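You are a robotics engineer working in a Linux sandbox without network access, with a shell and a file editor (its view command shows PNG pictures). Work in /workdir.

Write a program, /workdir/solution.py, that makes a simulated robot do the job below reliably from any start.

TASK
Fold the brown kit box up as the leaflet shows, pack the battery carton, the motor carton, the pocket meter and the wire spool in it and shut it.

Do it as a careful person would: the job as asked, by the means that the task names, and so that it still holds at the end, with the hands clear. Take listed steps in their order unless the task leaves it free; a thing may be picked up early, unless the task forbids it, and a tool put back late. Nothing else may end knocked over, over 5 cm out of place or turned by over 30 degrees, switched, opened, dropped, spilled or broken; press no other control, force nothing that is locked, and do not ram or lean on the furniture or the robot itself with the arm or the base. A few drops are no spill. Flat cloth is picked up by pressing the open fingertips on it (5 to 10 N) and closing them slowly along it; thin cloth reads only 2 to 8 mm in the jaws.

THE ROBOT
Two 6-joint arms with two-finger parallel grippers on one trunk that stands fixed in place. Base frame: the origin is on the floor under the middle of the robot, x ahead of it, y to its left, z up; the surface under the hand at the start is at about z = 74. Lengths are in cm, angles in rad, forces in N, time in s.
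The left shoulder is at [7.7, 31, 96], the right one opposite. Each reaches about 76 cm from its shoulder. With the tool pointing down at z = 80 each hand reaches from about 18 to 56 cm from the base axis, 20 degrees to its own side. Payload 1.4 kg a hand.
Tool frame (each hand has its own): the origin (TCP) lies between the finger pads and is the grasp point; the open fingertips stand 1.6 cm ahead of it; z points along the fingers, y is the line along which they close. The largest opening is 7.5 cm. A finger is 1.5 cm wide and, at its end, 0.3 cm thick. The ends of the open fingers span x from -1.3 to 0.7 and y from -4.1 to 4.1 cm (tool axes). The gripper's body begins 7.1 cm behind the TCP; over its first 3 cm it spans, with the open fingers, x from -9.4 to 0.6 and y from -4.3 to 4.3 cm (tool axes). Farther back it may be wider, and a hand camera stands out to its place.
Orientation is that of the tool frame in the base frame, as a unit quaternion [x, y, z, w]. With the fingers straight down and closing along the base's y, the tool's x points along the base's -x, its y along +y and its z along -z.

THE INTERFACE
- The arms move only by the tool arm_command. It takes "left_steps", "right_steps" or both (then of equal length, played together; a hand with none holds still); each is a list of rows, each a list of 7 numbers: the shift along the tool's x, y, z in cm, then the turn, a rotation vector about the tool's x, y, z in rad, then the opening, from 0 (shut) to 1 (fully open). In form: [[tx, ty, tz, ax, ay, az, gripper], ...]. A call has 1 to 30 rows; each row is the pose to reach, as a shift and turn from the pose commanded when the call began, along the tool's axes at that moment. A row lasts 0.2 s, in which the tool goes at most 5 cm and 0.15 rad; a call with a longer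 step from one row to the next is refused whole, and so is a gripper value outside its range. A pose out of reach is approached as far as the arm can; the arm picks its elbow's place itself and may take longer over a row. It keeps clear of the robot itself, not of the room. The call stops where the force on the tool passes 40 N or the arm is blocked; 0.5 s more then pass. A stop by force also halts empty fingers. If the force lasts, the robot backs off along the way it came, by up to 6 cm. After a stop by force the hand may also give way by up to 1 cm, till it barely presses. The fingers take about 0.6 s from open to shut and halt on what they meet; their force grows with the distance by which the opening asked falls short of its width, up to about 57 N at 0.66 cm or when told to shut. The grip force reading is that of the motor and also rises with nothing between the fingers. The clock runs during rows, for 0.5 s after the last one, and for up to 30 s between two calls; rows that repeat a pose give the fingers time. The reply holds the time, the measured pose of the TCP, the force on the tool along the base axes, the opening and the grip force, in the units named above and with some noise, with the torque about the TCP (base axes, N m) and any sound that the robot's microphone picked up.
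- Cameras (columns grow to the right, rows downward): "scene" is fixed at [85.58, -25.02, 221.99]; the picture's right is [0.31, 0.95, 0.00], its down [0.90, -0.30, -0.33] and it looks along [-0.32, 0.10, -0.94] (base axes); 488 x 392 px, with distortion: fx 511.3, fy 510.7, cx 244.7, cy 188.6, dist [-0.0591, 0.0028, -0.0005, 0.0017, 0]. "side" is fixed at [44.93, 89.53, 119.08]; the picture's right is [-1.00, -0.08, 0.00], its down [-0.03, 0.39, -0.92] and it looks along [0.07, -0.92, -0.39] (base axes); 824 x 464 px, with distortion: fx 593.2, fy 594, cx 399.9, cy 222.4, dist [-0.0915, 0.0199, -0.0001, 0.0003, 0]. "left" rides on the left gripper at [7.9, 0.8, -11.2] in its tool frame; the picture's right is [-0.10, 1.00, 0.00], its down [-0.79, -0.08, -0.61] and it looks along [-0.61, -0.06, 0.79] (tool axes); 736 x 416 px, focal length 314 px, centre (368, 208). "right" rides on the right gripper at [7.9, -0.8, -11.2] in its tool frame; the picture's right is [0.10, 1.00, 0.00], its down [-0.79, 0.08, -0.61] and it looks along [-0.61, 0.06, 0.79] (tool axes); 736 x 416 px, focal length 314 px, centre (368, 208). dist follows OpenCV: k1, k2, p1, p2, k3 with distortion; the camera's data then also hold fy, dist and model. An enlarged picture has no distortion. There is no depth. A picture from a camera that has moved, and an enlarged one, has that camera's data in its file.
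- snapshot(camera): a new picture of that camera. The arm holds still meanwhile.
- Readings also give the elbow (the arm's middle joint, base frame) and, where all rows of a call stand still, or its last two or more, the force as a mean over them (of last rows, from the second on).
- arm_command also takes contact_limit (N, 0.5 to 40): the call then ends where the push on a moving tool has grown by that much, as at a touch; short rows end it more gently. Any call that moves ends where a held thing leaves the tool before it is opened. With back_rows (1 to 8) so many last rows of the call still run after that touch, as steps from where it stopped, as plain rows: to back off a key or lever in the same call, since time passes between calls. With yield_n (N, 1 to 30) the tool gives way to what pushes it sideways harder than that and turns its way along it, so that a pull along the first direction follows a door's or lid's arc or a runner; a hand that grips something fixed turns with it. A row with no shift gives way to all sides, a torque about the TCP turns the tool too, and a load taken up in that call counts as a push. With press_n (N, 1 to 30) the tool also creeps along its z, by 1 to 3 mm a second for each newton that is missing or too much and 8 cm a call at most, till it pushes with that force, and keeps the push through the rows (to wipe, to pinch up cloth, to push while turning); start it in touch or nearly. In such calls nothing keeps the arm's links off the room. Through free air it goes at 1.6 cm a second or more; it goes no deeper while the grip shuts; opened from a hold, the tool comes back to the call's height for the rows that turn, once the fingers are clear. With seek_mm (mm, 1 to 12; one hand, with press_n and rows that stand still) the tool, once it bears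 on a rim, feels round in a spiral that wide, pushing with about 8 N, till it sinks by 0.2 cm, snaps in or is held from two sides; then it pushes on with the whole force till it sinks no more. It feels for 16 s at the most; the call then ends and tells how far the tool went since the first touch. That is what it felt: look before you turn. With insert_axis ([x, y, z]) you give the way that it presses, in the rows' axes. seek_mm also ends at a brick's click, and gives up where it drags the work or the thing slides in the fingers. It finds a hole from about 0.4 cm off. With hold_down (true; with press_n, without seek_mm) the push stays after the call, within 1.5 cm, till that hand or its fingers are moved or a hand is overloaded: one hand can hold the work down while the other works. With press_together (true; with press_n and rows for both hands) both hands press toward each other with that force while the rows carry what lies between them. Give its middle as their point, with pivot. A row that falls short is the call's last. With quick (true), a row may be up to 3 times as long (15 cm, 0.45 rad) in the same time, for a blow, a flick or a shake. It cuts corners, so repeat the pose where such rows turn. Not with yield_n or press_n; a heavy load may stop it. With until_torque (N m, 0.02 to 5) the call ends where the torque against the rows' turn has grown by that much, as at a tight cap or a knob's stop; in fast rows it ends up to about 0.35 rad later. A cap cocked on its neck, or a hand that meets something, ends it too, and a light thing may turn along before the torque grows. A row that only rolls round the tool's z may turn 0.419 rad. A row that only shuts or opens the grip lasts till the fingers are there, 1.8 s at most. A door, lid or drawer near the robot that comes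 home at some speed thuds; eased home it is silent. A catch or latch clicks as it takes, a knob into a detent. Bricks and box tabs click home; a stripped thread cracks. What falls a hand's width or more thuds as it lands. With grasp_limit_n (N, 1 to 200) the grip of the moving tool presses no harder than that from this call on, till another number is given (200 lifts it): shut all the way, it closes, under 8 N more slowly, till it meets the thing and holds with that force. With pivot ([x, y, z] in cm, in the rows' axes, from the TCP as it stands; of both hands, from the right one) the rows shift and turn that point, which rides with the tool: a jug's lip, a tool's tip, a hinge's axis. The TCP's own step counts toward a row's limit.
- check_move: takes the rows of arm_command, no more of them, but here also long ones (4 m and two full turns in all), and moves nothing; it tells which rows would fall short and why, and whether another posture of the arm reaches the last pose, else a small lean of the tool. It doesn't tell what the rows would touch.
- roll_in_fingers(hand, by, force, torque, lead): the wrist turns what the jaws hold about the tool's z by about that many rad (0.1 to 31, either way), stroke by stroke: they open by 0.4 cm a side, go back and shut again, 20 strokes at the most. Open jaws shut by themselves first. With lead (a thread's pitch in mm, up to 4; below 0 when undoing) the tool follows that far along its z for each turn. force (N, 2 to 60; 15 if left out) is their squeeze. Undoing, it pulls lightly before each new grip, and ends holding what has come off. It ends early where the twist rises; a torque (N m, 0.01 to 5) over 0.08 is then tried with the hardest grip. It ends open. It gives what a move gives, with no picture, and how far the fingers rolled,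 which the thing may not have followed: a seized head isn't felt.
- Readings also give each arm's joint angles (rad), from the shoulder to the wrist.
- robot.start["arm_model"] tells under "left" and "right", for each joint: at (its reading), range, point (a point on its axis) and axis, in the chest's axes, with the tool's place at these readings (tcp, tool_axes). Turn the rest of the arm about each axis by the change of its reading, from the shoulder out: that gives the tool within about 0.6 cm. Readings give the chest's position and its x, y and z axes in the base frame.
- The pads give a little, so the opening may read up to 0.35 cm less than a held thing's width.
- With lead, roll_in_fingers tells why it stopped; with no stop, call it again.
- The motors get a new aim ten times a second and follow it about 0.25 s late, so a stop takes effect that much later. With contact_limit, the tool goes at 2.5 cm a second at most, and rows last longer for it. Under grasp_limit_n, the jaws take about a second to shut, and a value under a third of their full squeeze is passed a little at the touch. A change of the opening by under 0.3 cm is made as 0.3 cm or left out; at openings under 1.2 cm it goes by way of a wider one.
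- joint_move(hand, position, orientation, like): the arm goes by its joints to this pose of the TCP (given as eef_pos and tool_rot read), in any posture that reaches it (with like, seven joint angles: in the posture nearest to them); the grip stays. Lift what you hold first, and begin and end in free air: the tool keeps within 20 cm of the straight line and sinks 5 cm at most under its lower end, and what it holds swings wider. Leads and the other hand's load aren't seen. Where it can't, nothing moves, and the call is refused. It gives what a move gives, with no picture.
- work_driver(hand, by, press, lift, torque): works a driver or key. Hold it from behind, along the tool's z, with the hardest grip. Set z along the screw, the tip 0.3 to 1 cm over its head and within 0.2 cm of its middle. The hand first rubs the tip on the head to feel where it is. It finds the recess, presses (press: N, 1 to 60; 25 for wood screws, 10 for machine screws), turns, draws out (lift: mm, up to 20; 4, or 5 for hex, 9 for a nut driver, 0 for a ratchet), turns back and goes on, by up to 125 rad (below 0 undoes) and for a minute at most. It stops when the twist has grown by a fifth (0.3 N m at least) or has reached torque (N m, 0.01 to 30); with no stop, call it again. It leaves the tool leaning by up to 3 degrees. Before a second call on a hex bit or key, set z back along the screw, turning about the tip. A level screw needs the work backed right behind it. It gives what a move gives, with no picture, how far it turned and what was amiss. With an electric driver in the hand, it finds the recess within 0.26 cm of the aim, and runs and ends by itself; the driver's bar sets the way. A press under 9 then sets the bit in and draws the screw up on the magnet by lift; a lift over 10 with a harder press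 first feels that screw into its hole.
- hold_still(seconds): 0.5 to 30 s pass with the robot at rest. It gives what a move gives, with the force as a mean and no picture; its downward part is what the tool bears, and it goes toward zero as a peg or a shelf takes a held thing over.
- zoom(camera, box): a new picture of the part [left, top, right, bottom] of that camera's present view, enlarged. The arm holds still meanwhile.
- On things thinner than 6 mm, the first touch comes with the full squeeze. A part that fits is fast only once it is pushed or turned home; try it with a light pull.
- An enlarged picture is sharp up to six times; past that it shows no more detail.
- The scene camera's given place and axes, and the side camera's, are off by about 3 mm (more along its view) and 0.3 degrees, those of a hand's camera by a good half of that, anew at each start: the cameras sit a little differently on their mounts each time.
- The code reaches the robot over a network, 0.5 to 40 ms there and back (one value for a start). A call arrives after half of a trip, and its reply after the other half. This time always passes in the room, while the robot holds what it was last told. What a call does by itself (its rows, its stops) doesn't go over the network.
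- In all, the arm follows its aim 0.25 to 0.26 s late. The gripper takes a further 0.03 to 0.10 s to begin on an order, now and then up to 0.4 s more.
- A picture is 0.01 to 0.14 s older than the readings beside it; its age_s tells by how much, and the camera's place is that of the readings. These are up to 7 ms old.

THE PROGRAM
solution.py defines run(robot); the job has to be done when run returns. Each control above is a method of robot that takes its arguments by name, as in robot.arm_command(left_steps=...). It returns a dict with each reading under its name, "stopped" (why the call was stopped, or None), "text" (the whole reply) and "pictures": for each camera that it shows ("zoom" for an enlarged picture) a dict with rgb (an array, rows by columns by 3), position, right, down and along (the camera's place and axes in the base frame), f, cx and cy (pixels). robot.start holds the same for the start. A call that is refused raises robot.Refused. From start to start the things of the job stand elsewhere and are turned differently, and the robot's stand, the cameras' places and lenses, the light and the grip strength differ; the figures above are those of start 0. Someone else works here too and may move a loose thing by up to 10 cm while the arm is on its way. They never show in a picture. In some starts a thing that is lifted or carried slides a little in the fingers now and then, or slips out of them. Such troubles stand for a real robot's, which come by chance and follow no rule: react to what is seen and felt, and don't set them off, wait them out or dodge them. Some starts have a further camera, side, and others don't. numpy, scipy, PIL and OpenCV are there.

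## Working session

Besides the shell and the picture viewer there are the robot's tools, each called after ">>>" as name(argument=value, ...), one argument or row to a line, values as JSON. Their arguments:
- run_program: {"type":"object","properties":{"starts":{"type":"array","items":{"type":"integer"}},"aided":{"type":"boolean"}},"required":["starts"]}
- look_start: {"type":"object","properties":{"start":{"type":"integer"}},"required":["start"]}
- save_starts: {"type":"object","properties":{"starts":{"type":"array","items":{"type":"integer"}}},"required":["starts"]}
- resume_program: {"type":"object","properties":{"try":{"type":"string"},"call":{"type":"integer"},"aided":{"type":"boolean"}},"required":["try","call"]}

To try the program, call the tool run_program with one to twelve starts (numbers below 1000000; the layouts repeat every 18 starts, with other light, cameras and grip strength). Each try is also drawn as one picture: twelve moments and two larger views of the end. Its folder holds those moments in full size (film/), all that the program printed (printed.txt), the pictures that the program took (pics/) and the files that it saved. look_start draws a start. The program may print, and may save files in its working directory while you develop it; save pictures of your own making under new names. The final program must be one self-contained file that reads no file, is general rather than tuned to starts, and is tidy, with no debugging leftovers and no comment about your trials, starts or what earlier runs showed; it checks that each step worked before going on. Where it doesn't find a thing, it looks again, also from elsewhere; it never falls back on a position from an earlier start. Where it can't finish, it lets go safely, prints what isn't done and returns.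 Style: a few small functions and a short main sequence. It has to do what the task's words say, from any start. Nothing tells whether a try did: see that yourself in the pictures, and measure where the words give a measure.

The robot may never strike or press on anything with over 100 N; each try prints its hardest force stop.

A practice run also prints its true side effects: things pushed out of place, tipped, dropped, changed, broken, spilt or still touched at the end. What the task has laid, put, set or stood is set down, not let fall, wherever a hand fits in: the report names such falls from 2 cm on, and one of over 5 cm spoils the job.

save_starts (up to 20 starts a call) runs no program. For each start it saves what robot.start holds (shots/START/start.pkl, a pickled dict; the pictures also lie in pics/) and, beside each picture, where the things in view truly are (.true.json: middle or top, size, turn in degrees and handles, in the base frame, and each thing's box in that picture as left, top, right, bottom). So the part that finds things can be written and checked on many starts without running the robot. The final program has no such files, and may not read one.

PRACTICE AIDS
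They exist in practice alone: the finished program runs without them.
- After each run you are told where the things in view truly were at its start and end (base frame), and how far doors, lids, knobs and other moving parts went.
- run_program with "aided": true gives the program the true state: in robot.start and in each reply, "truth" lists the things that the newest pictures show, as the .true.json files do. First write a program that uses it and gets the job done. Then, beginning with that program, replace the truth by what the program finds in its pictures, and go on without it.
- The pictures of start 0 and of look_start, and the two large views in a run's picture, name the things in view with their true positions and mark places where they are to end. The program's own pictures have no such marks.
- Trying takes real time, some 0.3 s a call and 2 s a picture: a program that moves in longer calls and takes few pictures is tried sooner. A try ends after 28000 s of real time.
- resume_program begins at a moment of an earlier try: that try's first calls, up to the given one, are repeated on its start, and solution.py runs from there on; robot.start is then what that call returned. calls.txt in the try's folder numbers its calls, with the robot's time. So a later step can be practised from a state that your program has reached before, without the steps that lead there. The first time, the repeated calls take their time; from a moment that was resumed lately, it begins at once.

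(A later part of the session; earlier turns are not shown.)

>>> run_program(
  starts=[162,163,164,165,166,167,168,169,170,171,172,173],
  aided=true,
)

```text
start 162: the program ran to its end; ended at 1170 s after 572 calls; force stops 1, the hardest at 40 N; side effects: none; picture: runs/117_start162/film.png
truly, at the start (base frame, cm): brown kit box middle [41.7, -27.0, 74.1], turned -170.0 degrees; battery carton middle [42.9, 27.7, 74.8], turned 105.0 degrees; brown kit box inside top [41.7, -27.2, 74.3], turned -170.0 degrees; motor carton middle [42.5, 6.3, 75.1], turned 75.0 degrees; pocket meter middle [68.8, 7.2, 75.0], turned -96.0 degrees; wire spool middle [46.1, 16.0, 75.0], turned -116.0 degrees; brown kit box front wall middle [39.8, -15.6, 74.1], turned to -0.0 degrees (shut 90.0, open 0.0); brown kit box wall top middle [39.3, -12.9, 74.1], turned to -0.0 degrees (shut 90.0, open 0.0); brown kit box right front ear middle [28.9, -17.3, 74.1], turned to -0.0 degrees (shut 90.0, open 0.0); brown kit box inner wall middle [38.9, -10.2, 74.1], turned to 0.0 degrees (shut 90.0, open 0.0); brown kit box right side middle [30.8, -28.9, 74.1], turned to 0.0 degrees (shut 90.0, open 0.0); brown kit box left front ear middle [50.6, -13.6, 74.1], turned to -0.0 degrees (shut 90.0, open 0.0); brown kit box left side middle [52.6, -25.2, 74.1], turned to 0.0 degrees (shut 90.0, open 0.0); brown kit box back wall middle [43.7, -38.4, 74.1], turned to -0.0 degrees (shut 90.0, open 0.0); brown kit box right back ear middle [32.8, -40.2, 74.1], turned to 0.0 degrees (shut 90.0, open 0.0); brown kit box left back ear middle [54.5, -36.5, 74.1], turned to 0.0 degrees (shut 90.0, open 0.0)
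truly, at the end (base frame, cm): brown kit box middle [40.8, 1.9, 74.1], turned 169.0 degrees; battery carton middle [43.3, -1.9, 75.1], turned 169.0 degrees; brown kit box inside top [40.8, 1.7, 74.3], turned 169.0 degrees; motor carton middle [37.0, -0.5, 75.4], turned 170.0 degrees; pocket meter middle [44.5, 4.7, 75.3], turned -10.0 degrees; wire spool middle [37.9, 6.1, 75.3], turned -87.0 degrees
truly, parts that move: brown kit box front wall turns from 90 (shut) to 0 (open) degrees: -0 at the start, -0 to 90.6 on the way, 89.4 at the end; brown kit box wall top turns from 90 (shut) to 0 (open) degrees: -0 at the start, -0.2 to 97.3 on the way, 85.3 at the end; brown kit box right front ear turns from 90 (shut) to 0 (open) degrees: -0 at the start, -27.5 to 149.7 on the way, 89.6 at the end; brown kit box inner wall turns from 90 (shut) to 0 (open) degrees: 0 at the start, -0.3 to 108.9 on the way, 93.8 at the end; brown kit box right side turns from 90 (shut) to 0 (open) degrees: 0 at the start, 0 to 146.1 on the way, 89.5 at the end; brown kit box left front ear turns from 90 (shut) to 0 (open) degrees: -0 at the start, -0.1 to 150.2 on the way, 89.6 at the end; brown kit box left side turns from 90 (shut) to 0 (open) degrees: 0 at the start, 0 to 121 on the way, 89.5 at the end; brown kit box back wall turns from 90 (shut) to 0 (open) degrees: -0 at the start, -0.7 to 90.5 on the way, 89.4 at the end

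start 163: the program ran to its end; ended at 1054 s after 532 calls; force stops 0; side effects: none; picture: runs/117_start163/film.png
truly, at the start (base frame, cm): brown kit box middle [32.0, -14.7, 74.1], turned 169.0 degrees; battery carton middle [28.2, 15.5, 74.8], turned -8.0 degrees; brown kit box inside top [31.9, -14.9, 74.3], turned 169.0 degrees; motor carton middle [30.6, 25.7, 75.1], turned 96.0 degrees; pocket meter middle [40.6, 16.7, 75.0], turned -72.0 degrees; wire spool middle [44.7, 36.9, 75.0], turned 178.0 degrees; brown kit box front wall middle [34.2, -3.3, 74.1], turned to -0.0 degrees (shut 90.0, open 0.0); brown kit box wall top middle [34.8, -0.7, 74.1], turned to -0.0 degrees (shut 90.0, open 0.0); brown kit box right side middle [21.1, -12.5, 74.1], turned to 0.0 degrees (shut 90.0, open 0.0); brown kit box inner wall middle [35.3, 2.0, 74.1], turned to 0.0 degrees (shut 90.0, open 0.0); brown kit box right front ear middle [23.4, -1.0, 74.1], turned to -0.0 degrees (shut 90.0, open 0.0); brown kit box left side middle [42.8, -16.9, 74.1], turned to 0.0 degrees (shut 90.0, open 0.0); brown kit box left front ear middle [45.1, -5.4, 74.1], turned to -0.0 degrees (shut 90.0, open 0.0); brown kit box back wall middle [29.7, -26.1, 74.1], turned to -0.0 degrees (shut 90.0, open 0.0); brown kit box right back ear middle [18.9, -23.8, 74.1], turned to 0.0 degrees (shut 90.0, open 0.0); brown kit box left back ear middle [40.5, -28.2, 74.1], turned to 0.0 degrees (shut 90.0, open 0.0)
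truly, at the end (base frame, cm): brown kit box middle [41.0, -0.6, 74.1], turned 169.0 degrees; battery carton middle [43.7, -4.4, 75.1], turned -13.0 degrees; brown kit box inside top [40.9, -0.7, 74.3], turned 169.0 degrees; motor carton middle [37.1, -3.2, 75.4], turned 169.0 degrees; pocket meter middle [45.3, 1.9, 75.3], turned -12.0 degrees; wire spool middle [38.5, 3.5, 75.3], turned -173.0 degrees
truly, parts that move: brown kit box front wall turns from 90 (shut) to 0 (open) degrees: -0 at the start, -0 to 90.6 on the way, 89.4 at the end; brown kit box wall top turns from 90 (shut) to 0 (open) degrees: -0 at the start, -0 to 97.8 on the way, 87.2 at the end; brown kit box right side turns from 90 (shut) to 0 (open) degrees: 0 at the start, 0 to 146.9 on the way, 89.5 at the end; brown kit box inner wall turns from 90 (shut) to 0 (open) degrees: 0 at the start, 0 to 108.7 on the way, 91.9 at the end; brown kit box right front ear turns from 90 (shut) to 0 (open) degrees: -0 at the start, -28.3 to 147.1 on the way, 89.6 at the end; brown kit box left side turns from 90 (shut) to 0 (open) degrees: 0 at the start, 0 to 120.9 on the way, 89.5 at the end; brown kit box left front ear turns from 90 (shut) to 0 (open) degrees: -0 at the start, -0.1 to 150.1 on the way, 89.6 at the end; brown kit box back wall turns from 90 (shut) to 0 (open) degrees: -0 at the start, -0.9 to 90.5 on the way, 89.3 at the end

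start 164: the program ran to its end; ended at 1179 s after 601 calls; force stops 0; side effects: none; picture: runs/117_start164/film.png
truly, at the start (base frame, cm): brown kit box middle [38.2, -5.8, 74.1], turned 150.0 degrees; battery carton middle [38.7, 26.8, 74.8], turned -158.0 degrees; brown kit box inside top [38.1, -6.0, 74.3], turned 150.0 degrees; motor carton middle [66.0, 28.5, 75.1], turned 178.0 degrees; pocket meter middle [30.0, 33.0, 75.0], turned -50.0 degrees; wire spool middle [54.6, 14.3, 75.0], turned 92.0 degrees; brown kit box right side middle [28.5, -0.4, 74.1], turned to 0.0 degrees (shut 90.0, open 0.0); brown kit box right front ear middle [34.4, 9.8, 74.1], turned to -0.0 degrees (shut 90.0, open 0.0); brown kit box right back ear middle [22.9, -10.4, 74.1], turned to 0.0 degrees (shut 90.0, open 0.0); brown kit box inner wall middle [46.6, 8.9, 74.1], turned to -0.0 degrees (shut 90.0, open 0.0); brown kit box back wall middle [32.4, -15.9, 74.1], turned to -0.0 degrees (shut 90.0, open 0.0); brown kit box wall top middle [45.3, 6.6, 74.1], turned to -0.0 degrees (shut 90.0, open 0.0); brown kit box front wall middle [43.9, 4.2, 74.1], turned to -0.0 degrees (shut 90.0, open 0.0); brown kit box right lid wing middle [18.1, -20.8, 74.1], turned to 0.0 degrees (shut 90.0, open 0.0); brown kit box left side middle [47.8, -11.3, 74.1], turned to 0.0 degrees (shut 90.0, open 0.0); brown kit box lid middle [27.0, -25.5, 74.1], turned to 0.0 degrees (shut 90.0, open 0.0)
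truly, at the end (base frame, cm): brown kit box middle [41.3, 0.5, 74.1], turned 169.0 degrees; battery carton middle [44.2, -3.1, 75.1], turned 169.0 degrees; brown kit box inside top [41.3, 0.3, 74.3], turned 169.0 degrees; motor carton middle [37.2, -1.7, 75.4], turned 169.0 degrees; pocket meter middle [38.7, 4.4, 75.3], turned -10.0 degrees; wire spool middle [46.4, 3.7, 75.3], turned -144.0 degrees
truly, parts that move: brown kit box right side turns from 90 (shut) to 0 (open) degrees: 0 at the start, 0 to 155.7 on the way, 89.9 at the end; brown kit box right front ear turns from 90 (shut) to 0 (open) degrees: -0 at the start, -60 to 147.8 on the way, 89.6 at the end; brown kit box right back ear turns from 90 (shut) to 0 (open) degrees: 0 at the start, -59.9 to 164.4 on the way, 89.5 at the end; brown kit box inner wall turns from 90 (shut) to 0 (open) degrees: -0 at the start, -0.1 to 109.6 on the way, 91.1 at the end; brown kit box back wall turns from 90 (shut) to 0 (open) degrees: -0 at the start, -0.9 to 90.5 on the way, 88.3 at the end; brown kit box wall top turns from 90 (shut) to 0 (open) degrees: -0 at the start, -0.1 to 97.4 on the way, 88.1 at the end; brown kit box front wall turns from 90 (shut) to 0 (open) degrees: -0 at the start, -0 to 90.5 on the way, 89.4 at the end; brown kit box right lid wing turns from 90 (shut) to 0 (open) degrees: 0 at the start, 0 to 151.9 on the way, 87.8 at the end

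start 165: the program ran to its end; ended at 1224 s after 597 calls; force stops 0; side effects: none; picture: runs/117_start165/film.png
truly, at the start (base frame, cm): brown kit box middle [48.1, -15.3, 74.1], turned -175.0 degrees; battery carton middle [38.4, 19.2, 74.8], turned 78.0 degrees; brown kit box inside top [48.1, -15.5, 74.3], turned -175.0 degrees; motor carton middle [42.7, 9.0, 75.1], turned -166.0 degrees; pocket meter middle [55.1, 16.1, 75.0], turned 149.0 degrees; wire spool middle [55.1, 24.9, 75.0], turned -73.0 degrees; brown kit box right front ear middle [36.0, -4.6, 74.1], turned to -0.0 degrees (shut 90.0, open 0.0); brown kit box right side middle [37.0, -16.3, 74.1], turned to 0.0 degrees (shut 90.0, open 0.0); brown kit box front wall middle [47.0, -3.8, 74.1], turned to -0.0 degrees (shut 90.0, open 0.0); brown kit box wall top middle [46.8, -1.1, 74.1], turned to -0.0 degrees (shut 90.0, open 0.0); brown kit box inner wall middle [46.5, 1.6, 74.1], turned to 0.0 degrees (shut 90.0, open 0.0); brown kit box right back ear middle [38.1, -27.8, 74.1], turned to 0.0 degrees (shut 90.0, open 0.0); brown kit box back wall middle [49.1, -26.8, 74.1], turned to -0.0 degrees (shut 90.0, open 0.0); brown kit box left front ear middle [58.0, -2.6, 74.1], turned to -0.0 degrees (shut 90.0, open 0.0); brown kit box left side middle [59.1, -14.3, 74.1], turned to 0.0 degrees (shut 90.0, open 0.0); brown kit box right lid wing middle [40.1, -39.1, 74.1], turned to 0.0 degrees (shut 90.0, open 0.0)
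truly, at the end (base frame, cm): brown kit box middle [40.7, 1.2, 74.1], turned 169.0 degrees; battery carton middle [43.6, -2.5, 75.1], turned 167.0 degrees; brown kit box inside top [40.6, 1.1, 74.3], turned 169.0 degrees; motor carton middle [36.9, -1.2, 75.4], turned 169.0 degrees; pocket meter middle [45.1, 3.9, 75.3], turned 169.0 degrees; wire spool middle [38.0, 5.2, 75.3], turned -18.0 degrees
truly, parts that move: brown kit box right front ear turns from 90 (shut) to 0 (open) degrees: -0 at the start, -75.9 to 145.9 on the way, 89.6 at the end; brown kit box right side turns from 90 (shut) to 0 (open) degrees: 0 at the start, 0 to 160.1 on the way, 90 at the end; brown kit box front wall turns from 90 (shut) to 0 (open) degrees: -0 at the start, -0 to 90.6 on the way, 89.4 at the end; brown kit box wall top turns from 90 (shut) to 0 (open) degrees: -0 at the start, -0.1 to 97.1 on the way, 87.1 at the end; brown kit box inner wall turns from 90 (shut) to 0 (open) degrees: 0 at the start, -0.1 to 109 on the way, 92 at the end; brown kit box right back ear turns from 90 (shut) to 0 (open) degrees: 0 at the start, -75.9 to 161.5 on the way, 89.6 at the end; brown kit box back wall turns from 90 (shut) to 0 (open) degrees: -0 at the start, -1.2 to 90.5 on the way, 89 at the end; brown kit box left front ear turns from 90 (shut) to 0 (open) degrees: -0 at the start, -0 to 150.6 on the way, 89.6 at the end

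start 166: the program ran to its end; ended at 279 s after 178 calls; force stops 0; side effects: none; picture: runs/117_start166/film.png
truly, at the start (base frame, cm): brown kit box middle [37.3, -13.9, 74.1], turned 167.0 degrees; battery carton middle [29.8, 24.0, 74.8], turned 165.0 degrees; brown kit box inside top [37.2, -14.0, 74.3], turned 167.0 degrees; motor carton middle [46.8, 11.7, 75.1], turned -11.0 degrees; pocket meter middle [37.5, 15.8, 75.0], turned -69.0 degrees; wire spool middle [28.1, 12.9, 75.0], turned -84.0 degrees; brown kit box right side middle [26.5, -11.4, 74.1], turned to 0.0 degrees (shut 90.0, open 0.0); brown kit box right front ear middle [29.2, 0.1, 74.1], turned to -0.0 degrees (shut 90.0, open 0.0); brown kit box front wall middle [39.9, -2.6, 74.1], turned to -0.0 degrees (shut 90.0, open 0.0); brown kit box right back ear middle [23.9, -22.6, 74.1], turned to 0.0 degrees (shut 90.0, open 0.0); brown kit box back wall middle [34.6, -25.2, 74.1], turned to -0.0 degrees (shut 90.0, open 0.0); brown kit box wall top middle [40.5, 0.1, 74.1], turned to -0.0 degrees (shut 90.0, open 0.0); brown kit box left side middle [48.0, -16.4, 74.1], turned to 0.0 degrees (shut 90.0, open 0.0); brown kit box inner wall middle [41.1, 2.7, 74.1], turned to 0.0 degrees (shut 90.0, open 0.0); brown kit box left front ear middle [50.7, -5.0, 74.1], turned to -0.0 degrees (shut 90.0, open 0.0); brown kit box left back ear middle [45.4, -27.6, 74.1], turned to 0.0 degrees (shut 90.0, open 0.0)
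truly, at the end (base frame, cm): brown kit box middle [37.3, -13.9, 74.1], turned 167.0 degrees; battery carton middle [21.4, 26.3, 74.8], turned 166.0 degrees; brown kit box inside top [37.2, -14.0, 74.3], turned 167.0 degrees; motor carton middle [33.9, 29.3, 75.1], turned 0.0 degrees; pocket meter middle [40.6, 29.5, 75.0], turned -1.0 degrees; wire spool middle [47.6, 29.4, 75.0], turned -57.0 degrees; brown kit box lid flap middle [29.7, -46.2, 74.1], turned to 0.0 degrees (shut 90.0, open 0.0); brown kit box lid middle [32.1, -35.9, 74.1], turned to 0.0 degrees (shut 90.0, open 0.0); brown kit box right lid wing middle [22.2, -33.9, 74.1], turned to 0.0 degrees (shut 90.0, open 0.0); brown kit box left lid wing middle [41.9, -38.5, 74.1], turned to 0.0 degrees (shut 90.0, open 0.0); brown kit box back wall middle [34.6, -25.2, 74.1], turned to -0.0 degrees (shut 90.0, open 0.0); brown kit box right back ear middle [23.9, -22.6, 74.1], turned to 0.0 degrees (shut 90.0, open 0.0); brown kit box left back ear middle [45.4, -27.6, 74.1], turned to 0.0 degrees (shut 90.0, open 0.0)
truly, parts that move: brown kit box right side turns from 90 (shut) to 0 (open) degrees: 0 at the start, 0 to 0 on the way, 0 at the end; brown kit box right front ear turns from 90 (shut) to 0 (open) degrees: -0 at the start, -0 to -0 on the way, -0 at the end; brown kit box front wall turns from 90 (shut) to 0 (open) degrees: -0 at the start, -0 to -0 on the way, -0 at the end; brown kit box right back ear turns from 90 (shut) to 0 (open) degrees: 0 at the start, 0 to 0 on the way, 0 at the end; brown kit box back wall turns from 90 (shut) to 0 (open) degrees: -0 at the start, -0 to -0 on the way, -0 at the end; brown kit box wall top turns from 90 (shut) to 0 (open) degrees: -0 at the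 start, -0 to -0 on the way, -0 at the end; brown kit box left side turns from 90 (shut) to 0 (open) degrees: 0 at the start, 0 to 0 on the way, 0 at the end; brown kit box inner wall turns from 90 (shut) to 0 (open) degrees: 0 at the start, 0 to 0 on the way, 0 at the end

start 167: the program ran to its end; ended at 1079 s after 545 calls; force stops 0; side effects: none; picture: runs/117_start167/film.png
truly, at the start (base frame, cm): brown kit box middle [49.1, -12.2, 74.1], turned -178.0 degrees; battery carton middle [40.0, 18.2, 74.8], turned -115.0 degrees; brown kit box inside top [49.1, -12.4, 74.3], turned -178.0 degrees; motor carton middle [49.0, 18.0, 75.1], turned -66.0 degrees; pocket meter middle [46.0, 30.8, 75.0], turned -150.0 degrees; wire spool middle [56.6, 22.4, 75.0], turned 13.0 degrees; brown kit box right front ear middle [37.6, -0.9, 74.1], turned to -0.0 degrees (shut 90.0, open 0.0); brown kit box right side middle [38.1, -12.7, 74.1], turned to 0.0 degrees (shut 90.0, open 0.0); brown kit box front wall middle [48.7, -0.7, 74.1], turned to -0.0 degrees (shut 90.0, open 0.0); brown kit box inner wall middle [48.5, 4.8, 74.1], turned to 0.0 degrees (shut 90.0, open 0.0); brown kit box wall top middle [48.6, 2.1, 74.1], turned to -0.0 degrees (shut 90.0, open 0.0); brown kit box right back ear middle [38.5, -24.2, 74.1], turned to 0.0 degrees (shut 90.0, open 0.0); brown kit box back wall middle [49.6, -23.8, 74.1], turned to -0.0 degrees (shut 90.0, open 0.0); brown kit box left front ear middle [59.7, -0.1, 74.1], turned to -0.0 degrees (shut 90.0, open 0.0); brown kit box right lid wing middle [39.9, -35.6, 74.1], turned to 0.0 degrees (shut 90.0, open 0.0); brown kit box left side middle [60.2, -11.8, 74.1], turned to 0.0 degrees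 (shut 90.0, open 0.0)
truly, at the end (base frame, cm): brown kit box middle [41.1, 0.7, 74.1], turned 168.0 degrees; battery carton middle [44.0, -3.0, 75.1], turned 169.0 degrees; brown kit box inside top [41.1, 0.5, 74.3], turned 168.0 degrees; motor carton middle [37.0, -1.9, 75.4], turned -12.0 degrees; pocket meter middle [38.9, 4.5, 75.3], turned 168.0 degrees; wire spool middle [45.7, 3.8, 75.3], turned 105.0 degrees
truly, parts that move: brown kit box right front ear turns from 90 (shut) to 0 (open) degrees: -0 at the start, -39.4 to 149.3 on the way, 89.6 at the end; brown kit box right side turns from 90 (shut) to 0 (open) degrees: 0 at the start, 0 to 149.6 on the way, 89.5 at the end; brown kit box front wall turns from 90 (shut) to 0 (open) degrees: -0 at the start, -0 to 90.5 on the way, 89.4 at the end; brown kit box inner wall turns from 90 (shut) to 0 (open) degrees: 0 at the start, -0.1 to 106.6 on the way, 91.2 at the end; brown kit box wall top turns from 90 (shut) to 0 (open) degrees: -0 at the start, -0.1 to 97.6 on the way, 87.9 at the end; brown kit box right back ear turns from 90 (shut) to 0 (open) degrees: 0 at the start, -39.3 to 160.7 on the way, 90.2 at the end; brown kit box back wall turns from 90 (shut) to 0 (open) degrees: -0 at the start, -1.3 to 90.5 on the way, 88.9 at the end; brown kit box left front ear turns from 90 (shut) to 0 (open) degrees: -0 at the start, -0 to 147.3 on the way, 89.6 at the end

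start 168: the program ran to its end; ended at 1144 s after 586 calls; force stops 0; side effects: none; picture: runs/117_start168/film.png
truly, at the start (base frame, cm): brown kit box middle [38.2, -15.1, 74.1], turned 154.0 degrees; battery carton middle [63.7, 11.1, 74.8], turned -6.0 degrees; brown kit box inside top [38.1, -15.3, 74.3], turned 154.0 degrees; motor carton middle [48.0, 24.5, 75.1], turned 20.0 degrees; pocket meter middle [51.9, 10.3, 75.0], turned -159.0 degrees; wire spool middle [39.2, 15.9, 75.0], turned -79.0 degrees; brown kit box right side middle [28.2, -10.3, 74.1], turned to 0.0 degrees (shut 90.0, open 0.0); brown kit box right back ear middle [23.2, -20.6, 74.1], turned to 0.0 degrees (shut 90.0, open 0.0); brown kit box right front ear middle [33.4, 0.3, 74.1], turned to -0.0 degrees (shut 90.0, open 0.0); brown kit box back wall middle [33.1, -25.5, 74.1], turned to -0.0 degrees (shut 90.0, open 0.0); brown kit box front wall middle [43.2, -4.7, 74.1], turned to -0.0 degrees (shut 90.0, open 0.0); brown kit box wall top middle [44.4, -2.2, 74.1], turned to -0.0 degrees (shut 90.0, open 0.0); brown kit box inner wall middle [45.6, 0.2, 74.1], turned to -0.0 degrees (shut 90.0, open 0.0); brown kit box right lid wing middle [19.0, -31.3, 74.1], turned to 0.0 degrees (shut 90.0, open 0.0); brown kit box left side middle [48.1, -20.0, 74.1], turned to -0.0 degrees (shut 90.0, open 0.0); brown kit box lid middle [28.2, -35.4, 74.1], turned to -0.0 degrees (shut 90.0, open 0.0)
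truly, at the end (base frame, cm): brown kit box middle [41.0, 1.1, 74.1], turned 169.0 degrees; battery carton middle [43.6, -2.7, 75.1], turned -13.0 degrees; brown kit box inside top [40.9, 0.9, 74.3], turned 169.0 degrees; motor carton middle [37.0, -1.6, 75.4], turned -11.0 degrees; pocket meter middle [45.1, 3.5, 75.3], turned 168.0 degrees; wire spool middle [38.4, 4.9, 75.3], turned -66.0 degrees
truly, parts that move: brown kit box right side turns from 90 (shut) to 0 (open) degrees: 0 at the start, 0 to 146.8 on the way, 89.5 at the end; brown kit box right back ear turns from 90 (shut) to 0 (open) degrees: 0 at the start, -27.9 to 165.2 on the way, 90.9 at the end; brown kit box right front ear turns from 90 (shut) to 0 (open) degrees: -0 at the start, -27.9 to 151 on the way, 89.6 at the end; brown kit box back wall turns from 90 (shut) to 0 (open) degrees: -0 at the start, -0.6 to 90.5 on the way, 89.1 at the end; brown kit box front wall turns from 90 (shut) to 0 (open) degrees: -0 at the start, -0.1 to 90.6 on the way, 89.4 at the end; brown kit box wall top turns from 90 (shut) to 0 (open) degrees: -0 at the start, -0.1 to 97.5 on the way, 87 at the end; brown kit box inner wall turns from 90 (shut) to 0 (open) degrees: -0 at the start, -0.1 to 107.3 on the way, 92.1 at the end; brown kit box right lid wing turns from 90 (shut) to 0 (open) degrees: 0 at the start, 0 to 155.6 on the way, 88.5 at the end

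start 169: the program ran to its end; ended at 1084 s after 544 calls; force stops 0; side effects: none; picture: runs/117_start169/film.png
truly, at the start (base frame, cm): brown kit box middle [43.0, -15.8, 74.1], turned 175.0 degrees; battery carton middle [51.0, 15.2, 74.8], turned 61.0 degrees; brown kit box inside top [43.0, -15.9, 74.3], turned 175.0 degrees; motor carton middle [39.0, 18.0, 75.1], turned 171.0 degrees; pocket meter middle [32.2, 26.7, 75.0], turned -153.0 degrees; wire spool middle [53.5, 24.5, 75.0], turned -118.0 degrees; brown kit box right front ear middle [33.1, -3.0, 74.1], turned to -0.0 degrees (shut 90.0, open 0.0); brown kit box right side middle [32.0, -14.7, 74.1], turned to 0.0 degrees (shut 90.0, open 0.0); brown kit box front wall middle [44.1, -4.3, 74.1], turned to -0.0 degrees (shut 90.0, open 0.0); brown kit box wall top middle [44.3, -1.5, 74.1], turned to -0.0 degrees (shut 90.0, open 0.0); brown kit box inner wall middle [44.6, 1.2, 74.1], turned to 0.0 degrees (shut 90.0, open 0.0); brown kit box right back ear middle [30.9, -26.2, 74.1], turned to 0.0 degrees (shut 90.0, open 0.0); brown kit box back wall middle [41.9, -27.3, 74.1], turned to -0.0 degrees (shut 90.0, open 0.0); brown kit box left front ear middle [55.1, -5.1, 74.1], turned to -0.0 degrees (shut 90.0, open 0.0); brown kit box left side middle [54.0, -16.8, 74.1], turned to 0.0 degrees (shut 90.0, open 0.0); brown kit box right lid wing middle [30.8, -37.7, 74.1], turned to 0.0 degrees (shut 90.0, open 0.0)
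truly, at the end (base frame, cm): brown kit box middle [42.0, 1.1, 74.1], turned 168.0 degrees; battery carton middle [44.8, -3.0, 75.1], turned -11.0 degrees; brown kit box inside top [42.0, 0.9, 74.3], turned 168.0 degrees; motor carton middle [38.3, -1.6, 75.4], turned 168.0 degrees; pocket meter middle [46.2, 3.6, 75.3], turned 168.0 degrees; wire spool middle [39.4, 5.0, 75.3], turned -21.0 degrees
truly, parts that move: brown kit box right front ear turns from 90 (shut) to 0 (open) degrees: -0 at the start, -71.8 to 148.3 on the way, 89.6 at the end; brown kit box right side turns from 90 (shut) to 0 (open) degrees: 0 at the start, 0 to 158.8 on the way, 89.8 at the end; brown kit box front wall turns from 90 (shut) to 0 (open) degrees: -0 at the start, -0 to 90.5 on the way, 89.4 at the end; brown kit box wall top turns from 90 (shut) to 0 (open) degrees: -0 at the start, -0.2 to 98.1 on the way, 87.7 at the end; brown kit box inner wall turns from 90 (shut) to 0 (open) degrees: 0 at the start, -0.2 to 109.5 on the way, 91.4 at the end; brown kit box right back ear turns from 90 (shut) to 0 (open) degrees: 0 at the start, -71.7 to 164.4 on the way, 89.5 at the end; brown kit box back wall turns from 90 (shut) to 0 (open) degrees: -0 at the start, -1.4 to 90.5 on the way, 87.8 at the end; brown kit box left front ear turns from 90 (shut) to 0 (open) degrees: -0 at the start, -0.1 to 152 on the way, 89.6 at the end

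start 170: the program ran to its end; ended at 1124 s after 533 calls; force stops 0; side effects: none; picture: runs/117_start170/film.png
truly, at the start (base frame, cm): brown kit box middle [41.1, -23.4, 74.1], turned 171.0 degrees; battery carton middle [42.4, 7.3, 74.8], turned 116.0 degrees; brown kit box inside top [41.1, -23.6, 74.3], turned 171.0 degrees; motor carton middle [35.6, 24.0, 75.1], turned 104.0 degrees; pocket meter middle [44.7, 24.7, 75.0], turned -3.0 degrees; wire spool middle [63.6, 11.4, 75.0], turned -143.0 degrees; brown kit box right front ear middle [32.2, -10.0, 74.1], turned to -0.0 degrees (shut 90.0, open 0.0); brown kit box right side middle [30.2, -21.6, 74.1], turned to 0.0 degrees (shut 90.0, open 0.0); brown kit box front wall middle [43.1, -12.0, 74.1], turned to -0.0 degrees (shut 90.0, open 0.0); brown kit box wall top middle [43.5, -9.3, 74.1], turned to -0.0 degrees (shut 90.0, open 0.0); brown kit box inner wall middle [44.0, -6.6, 74.1], turned to 0.0 degrees (shut 90.0, open 0.0); brown kit box right back ear middle [28.4, -33.0, 74.1], turned to 0.0 degrees (shut 90.0, open 0.0); brown kit box left front ear middle [54.0, -13.7, 74.1], turned to -0.0 degrees (shut 90.0, open 0.0); brown kit box back wall middle [39.2, -34.8, 74.1], turned to -0.0 degrees (shut 90.0, open 0.0); brown kit box left side middle [52.1, -25.2, 74.1], turned to 0.0 degrees (shut 90.0, open 0.0); brown kit box left back ear middle [50.1, -36.6, 74.1], turned to 0.0 degrees (shut 90.0, open 0.0)
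truly, at the end (base frame, cm): brown kit box middle [41.5, 0.7, 74.1], turned 168.0 degrees; battery carton middle [44.6, -3.0, 75.1], turned 168.0 degrees; brown kit box inside top [41.5, 0.5, 74.3], turned 168.0 degrees; motor carton middle [37.4, -1.9, 75.4], turned 168.0 degrees; pocket meter middle [45.9, 3.1, 75.3], turned -12.0 degrees; wire spool middle [38.9, 4.6, 75.3], turned -54.0 degrees
truly, parts that move: brown kit box right front ear turns from 90 (shut) to 0 (open) degrees: -0 at the start, -74.4 to 146.5 on the way, 89.6 at the end; brown kit box right side turns from 90 (shut) to 0 (open) degrees: 0 at the start, 0 to 159.7 on the way, 90.1 at the end; brown kit box front wall turns from 90 (shut) to 0 (open) degrees: -0 at the start, -0 to 90.5 on the way, 89.4 at the end; brown kit box wall top turns from 90 (shut) to 0 (open) degrees: -0 at the start, -0.2 to 97.4 on the way, 88.8 at the end; brown kit box inner wall turns from 90 (shut) to 0 (open) degrees: 0 at the start, -0.2 to 109.3 on the way, 90.3 at the end; brown kit box right back ear turns from 90 (shut) to 0 (open) degrees: 0 at the start, -74.4 to 163.3 on the way, 89.5 at the end; brown kit box left front ear turns from 90 (shut) to 0 (open) degrees: -0 at the start, -0 to 151.3 on the way, 89.6 at the end; brown kit box back wall turns from 90 (shut) to 0 (open) degrees: -0 at the start, -0.8 to 90.5 on the way, 87.8 at the end

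start 171: the program ran to its end; ended at 1074 s after 547 calls; force stops 1, the hardest at 40 N; side effects: none; picture: runs/117_start171/film.png
truly, at the start (base frame, cm): brown kit box middle [50.0, -6.9, 74.1], turned -176.0 degrees; battery carton middle [59.3, 39.2, 74.8], turned 123.0 degrees; brown kit box inside top [50.0, -7.0, 74.3], turned -176.0 degrees; motor carton middle [35.0, 23.3, 75.1], turned -31.0 degrees; pocket meter middle [57.6, 18.9, 75.0], turned 28.0 degrees; wire spool middle [45.3, 21.3, 75.0], turned 89.0 degrees; brown kit box right side middle [39.0, -7.6, 74.1], turned to 0.0 degrees (shut 90.0, open 0.0); brown kit box right front ear middle [38.2, 4.1, 74.1], turned to -0.0 degrees (shut 90.0, open 0.0); brown kit box right back ear middle [39.8, -19.1, 74.1], turned to 0.0 degrees (shut 90.0, open 0.0); brown kit box front wall middle [49.2, 4.7, 74.1], turned to -0.0 degrees (shut 90.0, open 0.0); brown kit box back wall middle [50.8, -18.4, 74.1], turned to -0.0 degrees (shut 90.0, open 0.0); brown kit box wall top middle [49.1, 7.4, 74.1], turned to -0.0 degrees (shut 90.0, open 0.0); brown kit box inner wall middle [48.9, 10.1, 74.1], turned to 0.0 degrees (shut 90.0, open 0.0); brown kit box right lid wing middle [41.5, -30.4, 74.1], turned to 0.0 degrees (shut 90.0, open 0.0); brown kit box left side middle [61.1, -6.1, 74.1], turned to 0.0 degrees (shut 90.0, open 0.0); brown kit box lid middle [51.5, -29.4, 74.1], turned to 0.0 degrees (shut 90.0, open 0.0)
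truly, at the end (base frame, cm): brown kit box middle [41.6, 1.1, 74.1], turned 168.0 degrees; battery carton middle [37.7, -1.3, 75.1], turned 170.0 degrees; brown kit box inside top [41.5, 0.9, 74.3], turned 168.0 degrees; motor carton middle [46.1, 3.7, 75.4], turned -12.0 degrees; pocket meter middle [44.2, -2.6, 75.3], turned -12.0 degrees; wire spool middle [38.8, 5.0, 75.3], turned 17.0 degrees
truly, parts that move: brown kit box right side turns from 90 (shut) to 0 (open) degrees: 0 at the start, 0 to 147.3 on the way, 89.5 at the end; brown kit box right front ear turns from 90 (shut) to 0 (open) degrees: -0 at the start, -30 to 151.9 on the way, 89.6 at the end; brown kit box right back ear turns from 90 (shut) to 0 (open) degrees: 0 at the start, -29.9 to 161.5 on the way, 90.9 at the end; brown kit box front wall turns from 90 (shut) to 0 (open) degrees: -0 at the start, -0 to 90.6 on the way, 89.4 at the end; brown kit box back wall turns from 90 (shut) to 0 (open) degrees: -0 at the start, -1.1 to 90.6 on the way, 89 at the end; brown kit box wall top turns from 90 (shut) to 0 (open) degrees: -0 at the start, -0.2 to 97.7 on the way, 88.1 at the end; brown kit box inner wall turns from 90 (shut) to 0 (open) degrees: 0 at the start, -0.2 to 106.3 on the way, 91 at the end; brown kit box right lid wing turns from 90 (shut) to 0 (open) degrees: 0 at the start, 0 to 151.8 on the way, 87.8 at the end

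start 172: the program ran to its end; ended at 1109 s after 536 calls; force stops 1, the hardest at 40 N; side effects: none; picture: runs/117_start172/film.png
truly, at the start (base frame, cm): brown kit box middle [40.9, -27.3, 74.1], turned -150.0 degrees; battery carton middle [57.0, 2.2, 74.8], turned -44.0 degrees; brown kit box inside top [41.0, -27.4, 74.3], turned -150.0 degrees; motor carton middle [30.0, 5.4, 75.1], turned 64.0 degrees; pocket meter middle [39.5, 2.7, 75.0], turned -92.0 degrees; wire spool middle [48.7, 20.9, 75.0], turned 106.0 degrees; brown kit box right front ear middle [25.5, -22.6, 74.1], turned to -0.0 degrees (shut 90.0, open 0.0); brown kit box front wall middle [35.2, -17.2, 74.1], turned to -0.0 degrees (shut 90.0, open 0.0); brown kit box right side middle [31.4, -32.8, 74.1], turned to 0.0 degrees (shut 90.0, open 0.0); brown kit box wall top middle [33.8, -14.8, 74.1], turned to -0.0 degrees (shut 90.0, open 0.0); brown kit box inner wall middle [32.5, -12.5, 74.1], turned to 0.0 degrees (shut 90.0, open 0.0); brown kit box left front ear middle [44.7, -11.6, 74.1], turned to -0.0 degrees (shut 90.0, open 0.0); brown kit box left side middle [50.5, -21.7, 74.1], turned to 0.0 degrees (shut 90.0, open 0.0); brown kit box right back ear middle [37.1, -42.7, 74.1], turned to 0.0 degrees (shut 90.0, open 0.0); brown kit box back wall middle [46.7, -37.3, 74.1], turned to -0.0 degrees (shut 90.0, open 0.0); brown kit box left back ear middle [56.3, -31.7, 74.1], turned to 0.0 degrees (shut 90.0, open 0.0)
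truly, at the end (base frame, cm): brown kit box middle [40.9, 0.3, 74.1], turned 169.0 degrees; battery carton middle [43.0, -3.2, 75.1], turned -11.0 degrees; brown kit box inside top [40.9, 0.1, 74.3], turned 169.0 degrees; motor carton middle [44.8, 3.2, 75.4], turned -11.0 degrees; pocket meter middle [38.3, 4.5, 75.3], turned -11.0 degrees; wire spool middle [37.0, -1.9, 75.3], turned 120.0 degrees
truly, parts that move: brown kit box right front ear turns from 90 (shut) to 0 (open) degrees: -0 at the start, -20.9 to 152.4 on the way, 89.6 at the end; brown kit box front wall turns from 90 (shut) to 0 (open) degrees: -0 at the start, -0 to 90.6 on the way, 89.4 at the end; brown kit box right side turns from 90 (shut) to 0 (open) degrees: 0 at the start, 0 to 143.7 on the way, 89.6 at the end; brown kit box wall top turns from 90 (shut) to 0 (open) degrees: -0 at the start, -0 to 97.8 on the way, 88.8 at the end; brown kit box inner wall turns from 90 (shut) to 0 (open) degrees: 0 at the start, 0 to 109.4 on the way, 90.3 at the end; brown kit box left front ear turns from 90 (shut) to 0 (open) degrees: -0 at the start, -0 to 148.4 on the way, 89.6 at the end; brown kit box left side turns from 90 (shut) to 0 (open) degrees: 0 at the start, 0 to 119.9 on the way, 89.5 at the end; brown kit box right back ear turns from 90 (shut) to 0 (open) degrees: 0 at the start, -20.8 to 159.3 on the way, 90.4 at the end

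start 173: the program ran to its end; ended at 1109 s after 557 calls; force stops 0; side effects: none; picture: runs/117_start173/film.png
truly, at the start (base frame, cm): brown kit box middle [33.2, -18.1, 74.1], turned 168.0 degrees; battery carton middle [31.3, 26.1, 74.8], turned -29.0 degrees; brown kit box inside top [33.1, -18.3, 74.3], turned 168.0 degrees; motor carton middle [49.2, 16.4, 75.1], turned 85.0 degrees; pocket meter middle [23.2, 21.0, 75.0], turned -104.0 degrees; wire spool middle [42.1, 26.5, 75.0], turned -67.0 degrees; brown kit box right front ear middle [24.9, -4.3, 74.1], turned to -0.0 degrees (shut 90.0, open 0.0); brown kit box front wall middle [35.7, -6.8, 74.1], turned to -0.0 degrees (shut 90.0, open 0.0); brown kit box wall top middle [36.3, -4.1, 74.1], turned to -0.0 degrees (shut 90.0, open 0.0); brown kit box inner wall middle [36.9, -1.5, 74.1], turned to 0.0 degrees (shut 90.0, open 0.0); brown kit box right side middle [22.4, -15.7, 74.1], turned to 0.0 degrees (shut 90.0, open 0.0); brown kit box left front ear middle [46.5, -9.0, 74.1], turned to -0.0 degrees (shut 90.0, open 0.0); brown kit box right back ear middle [19.9, -27.0, 74.1], turned to 0.0 degrees (shut 90.0, open 0.0); brown kit box left side middle [44.0, -20.5, 74.1], turned to 0.0 degrees (shut 90.0, open 0.0); brown kit box back wall middle [30.7, -29.4, 74.1], turned to -0.0 degrees (shut 90.0, open 0.0); brown kit box left back ear middle [41.5, -31.7, 74.1], turned to 0.0 degrees (shut 90.0, open 0.0)
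truly, at the end (base frame, cm): brown kit box middle [41.4, 1.6, 74.1], turned 168.0 degrees; battery carton middle [44.2, -2.2, 75.1], turned -13.0 degrees; brown kit box inside top [41.4, 1.4, 74.3], turned 168.0 degrees; motor carton middle [37.4, -0.9, 75.4], turned 168.0 degrees; pocket meter middle [45.7, 4.2, 75.3], turned 168.0 degrees; wire spool middle [38.9, 5.6, 75.3], turned -39.0 degrees; leaflet middle [60.6, -27.0, 87.3], turned -105.0 degrees
truly, parts that move: brown kit box right front ear turns from 90 (shut) to 0 (open) degrees: -0 at the start, -31.6 to 148.3 on the way, 89.6 at the end; brown kit box front wall turns from 90 (shut) to 0 (open) degrees: -0 at the start, -0 to 90.6 on the way, 89.4 at the end; brown kit box wall top turns from 90 (shut) to 0 (open) degrees: -0 at the start, -0.2 to 97.8 on the way, 88.7 at the end; brown kit box inner wall turns from 90 (shut) to 0 (open) degrees: 0 at the start, -0.1 to 109.3 on the way, 90.5 at the end; brown kit box right side turns from 90 (shut) to 0 (open) degrees: 0 at the start, 0 to 147.7 on the way, 89.5 at the end; brown kit box left front ear turns from 90 (shut) to 0 (open) degrees: -0 at the start, -0 to 148.9 on the way, 89.6 at the end; brown kit box right back ear turns from 90 (shut) to 0 (open) degrees: 0 at the start, -31.6 to 164.1 on the way, 89.7 at the end; brown kit box left side turns from 90 (shut) to 0 (open) degrees: 0 at the start, 0 to 121.5 on the way, 89.7 at the end
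```

```bash
cd /workdir; ./V 117 "== [!FED]|!! " 150 10 | grep -v "click, click\|left the tool"
```

```text
--- 117_start162
#199 !!  row 3 (right hand): the force on the tool passed its limit at 40 N (the readings are from after the stop)
== DONE call 572 t=0
== END BW=89 FW=89 IW=94 LBE=92 LFE=90 LLWg=89 LS=90 L=93 LF=87 RBE=92 RFE=90 RLWg=88 RS=90 WT=85
--- 117_start163
== DONE call 532 t=0
== END BW=89 FW=89 IW=92 LBE=92 LFE=90 LLWg=88 LS=90 L=93 LF=87 RBE=91 RFE=90 RLWg=88 RS=90 WT=87
--- 117_start164
== DONE call 601 t=0
== END BW=88 FW=89 IW=91 LBE=90 LFE=90 LLWg=88 LS=90 L=94 LF=86 RBE=90 RFE=90 RLWg=88 RS=90 WT=88
--- 117_start165
== ! fold_near_side: a side wall is not in the jaws [1114, 1088, 283, 287]
== DONE call 597 t=0
== END BW=89 FW=89 IW=92 LBE=92 LFE=90 LLWg=88 LS=90 L=93 LF=87 RBE=90 RFE=90 RLWg=88 RS=90 WT=87
--- 117_start166
== ! clear_table: the battery carton is not in the jaws [985, 888, 919, 938, 936, 287]
== ! clear_table: there is no way to move the battery carton [985, 895]
== ! clear_table: there is no way to move the battery carton [985, 895]
== ! clear_table: there is no way to move the battery carton [985, 895]
== FAIL clear_table GivenUp()  [('attempt', 1532)]
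== END BW=0 FW=0 IW=0 LBE=0 LFE=0 LLWg=0 LS=0 L=0 LF=0 RBE=0 RFE=0 RLWg=0 RS=0 WT=-0
--- 117_start167
== DONE call 545 t=0
== END BW=89 FW=89 IW=91 LBE=91 LFE=90 LLWg=89 LS=90 L=93 LF=87 RBE=90 RFE=90 RLWg=88 RS=90 WT=88
--- 117_start168
== ! clear_table: the pocket meter is not in the jaws [985, 888, 919, 938, 936, 287]
== DONE call 586 t=0
== END BW=89 FW=89 IW=92 LBE=92 LFE=90 LLWg=88 LS=90 L=93 LF=87 RBE=91 RFE=90 RLWg=88 RS=90 WT=87
--- 117_start169
== DONE call 544 t=0
== END BW=88 FW=89 IW=91 LBE=90 LFE=90 LLWg=88 LS=90 L=94 LF=85 RBE=90 RFE=90 RLWg=88 RS=90 WT=88
--- 117_start170
== DONE call 533 t=0
== END BW=88 FW=89 IW=90 LBE=90 LFE=90 LLWg=89 LS=90 L=94 LF=85 RBE=90 RFE=90 RLWg=88 RS=90 WT=89
--- 117_start171
#229 !!  row 5 (right hand): the force on the tool passed its limit at 40 N (the readings are from after the stop)
== DONE call 547 t=0
== END BW=89 FW=89 IW=91 LBE=92 LFE=90 LLWg=89 LS=90 L=93 LF=87 RBE=91 RFE=90 RLWg=88 RS=90 WT=88
--- 117_start172
#176 !!  row 3 (right hand): the force on the tool passed its limit at 40 N (the readings are from after the stop)
== DONE call 536 t=0
== END BW=88 FW=89 IW=90 LBE=90 LFE=90 LLWg=89 LS=90 L=94 LF=86 RBE=90 RFE=90 RLWg=88 RS=90 WT=89
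--- 117_start173
== DONE call 557 t=0
== END BW=88 FW=89 IW=90 LBE=90 LFE=90 LLWg=88 LS=90 L=94 LF=86 RBE=90 RFE=90 RLWg=88 RS=90 WT=89
```

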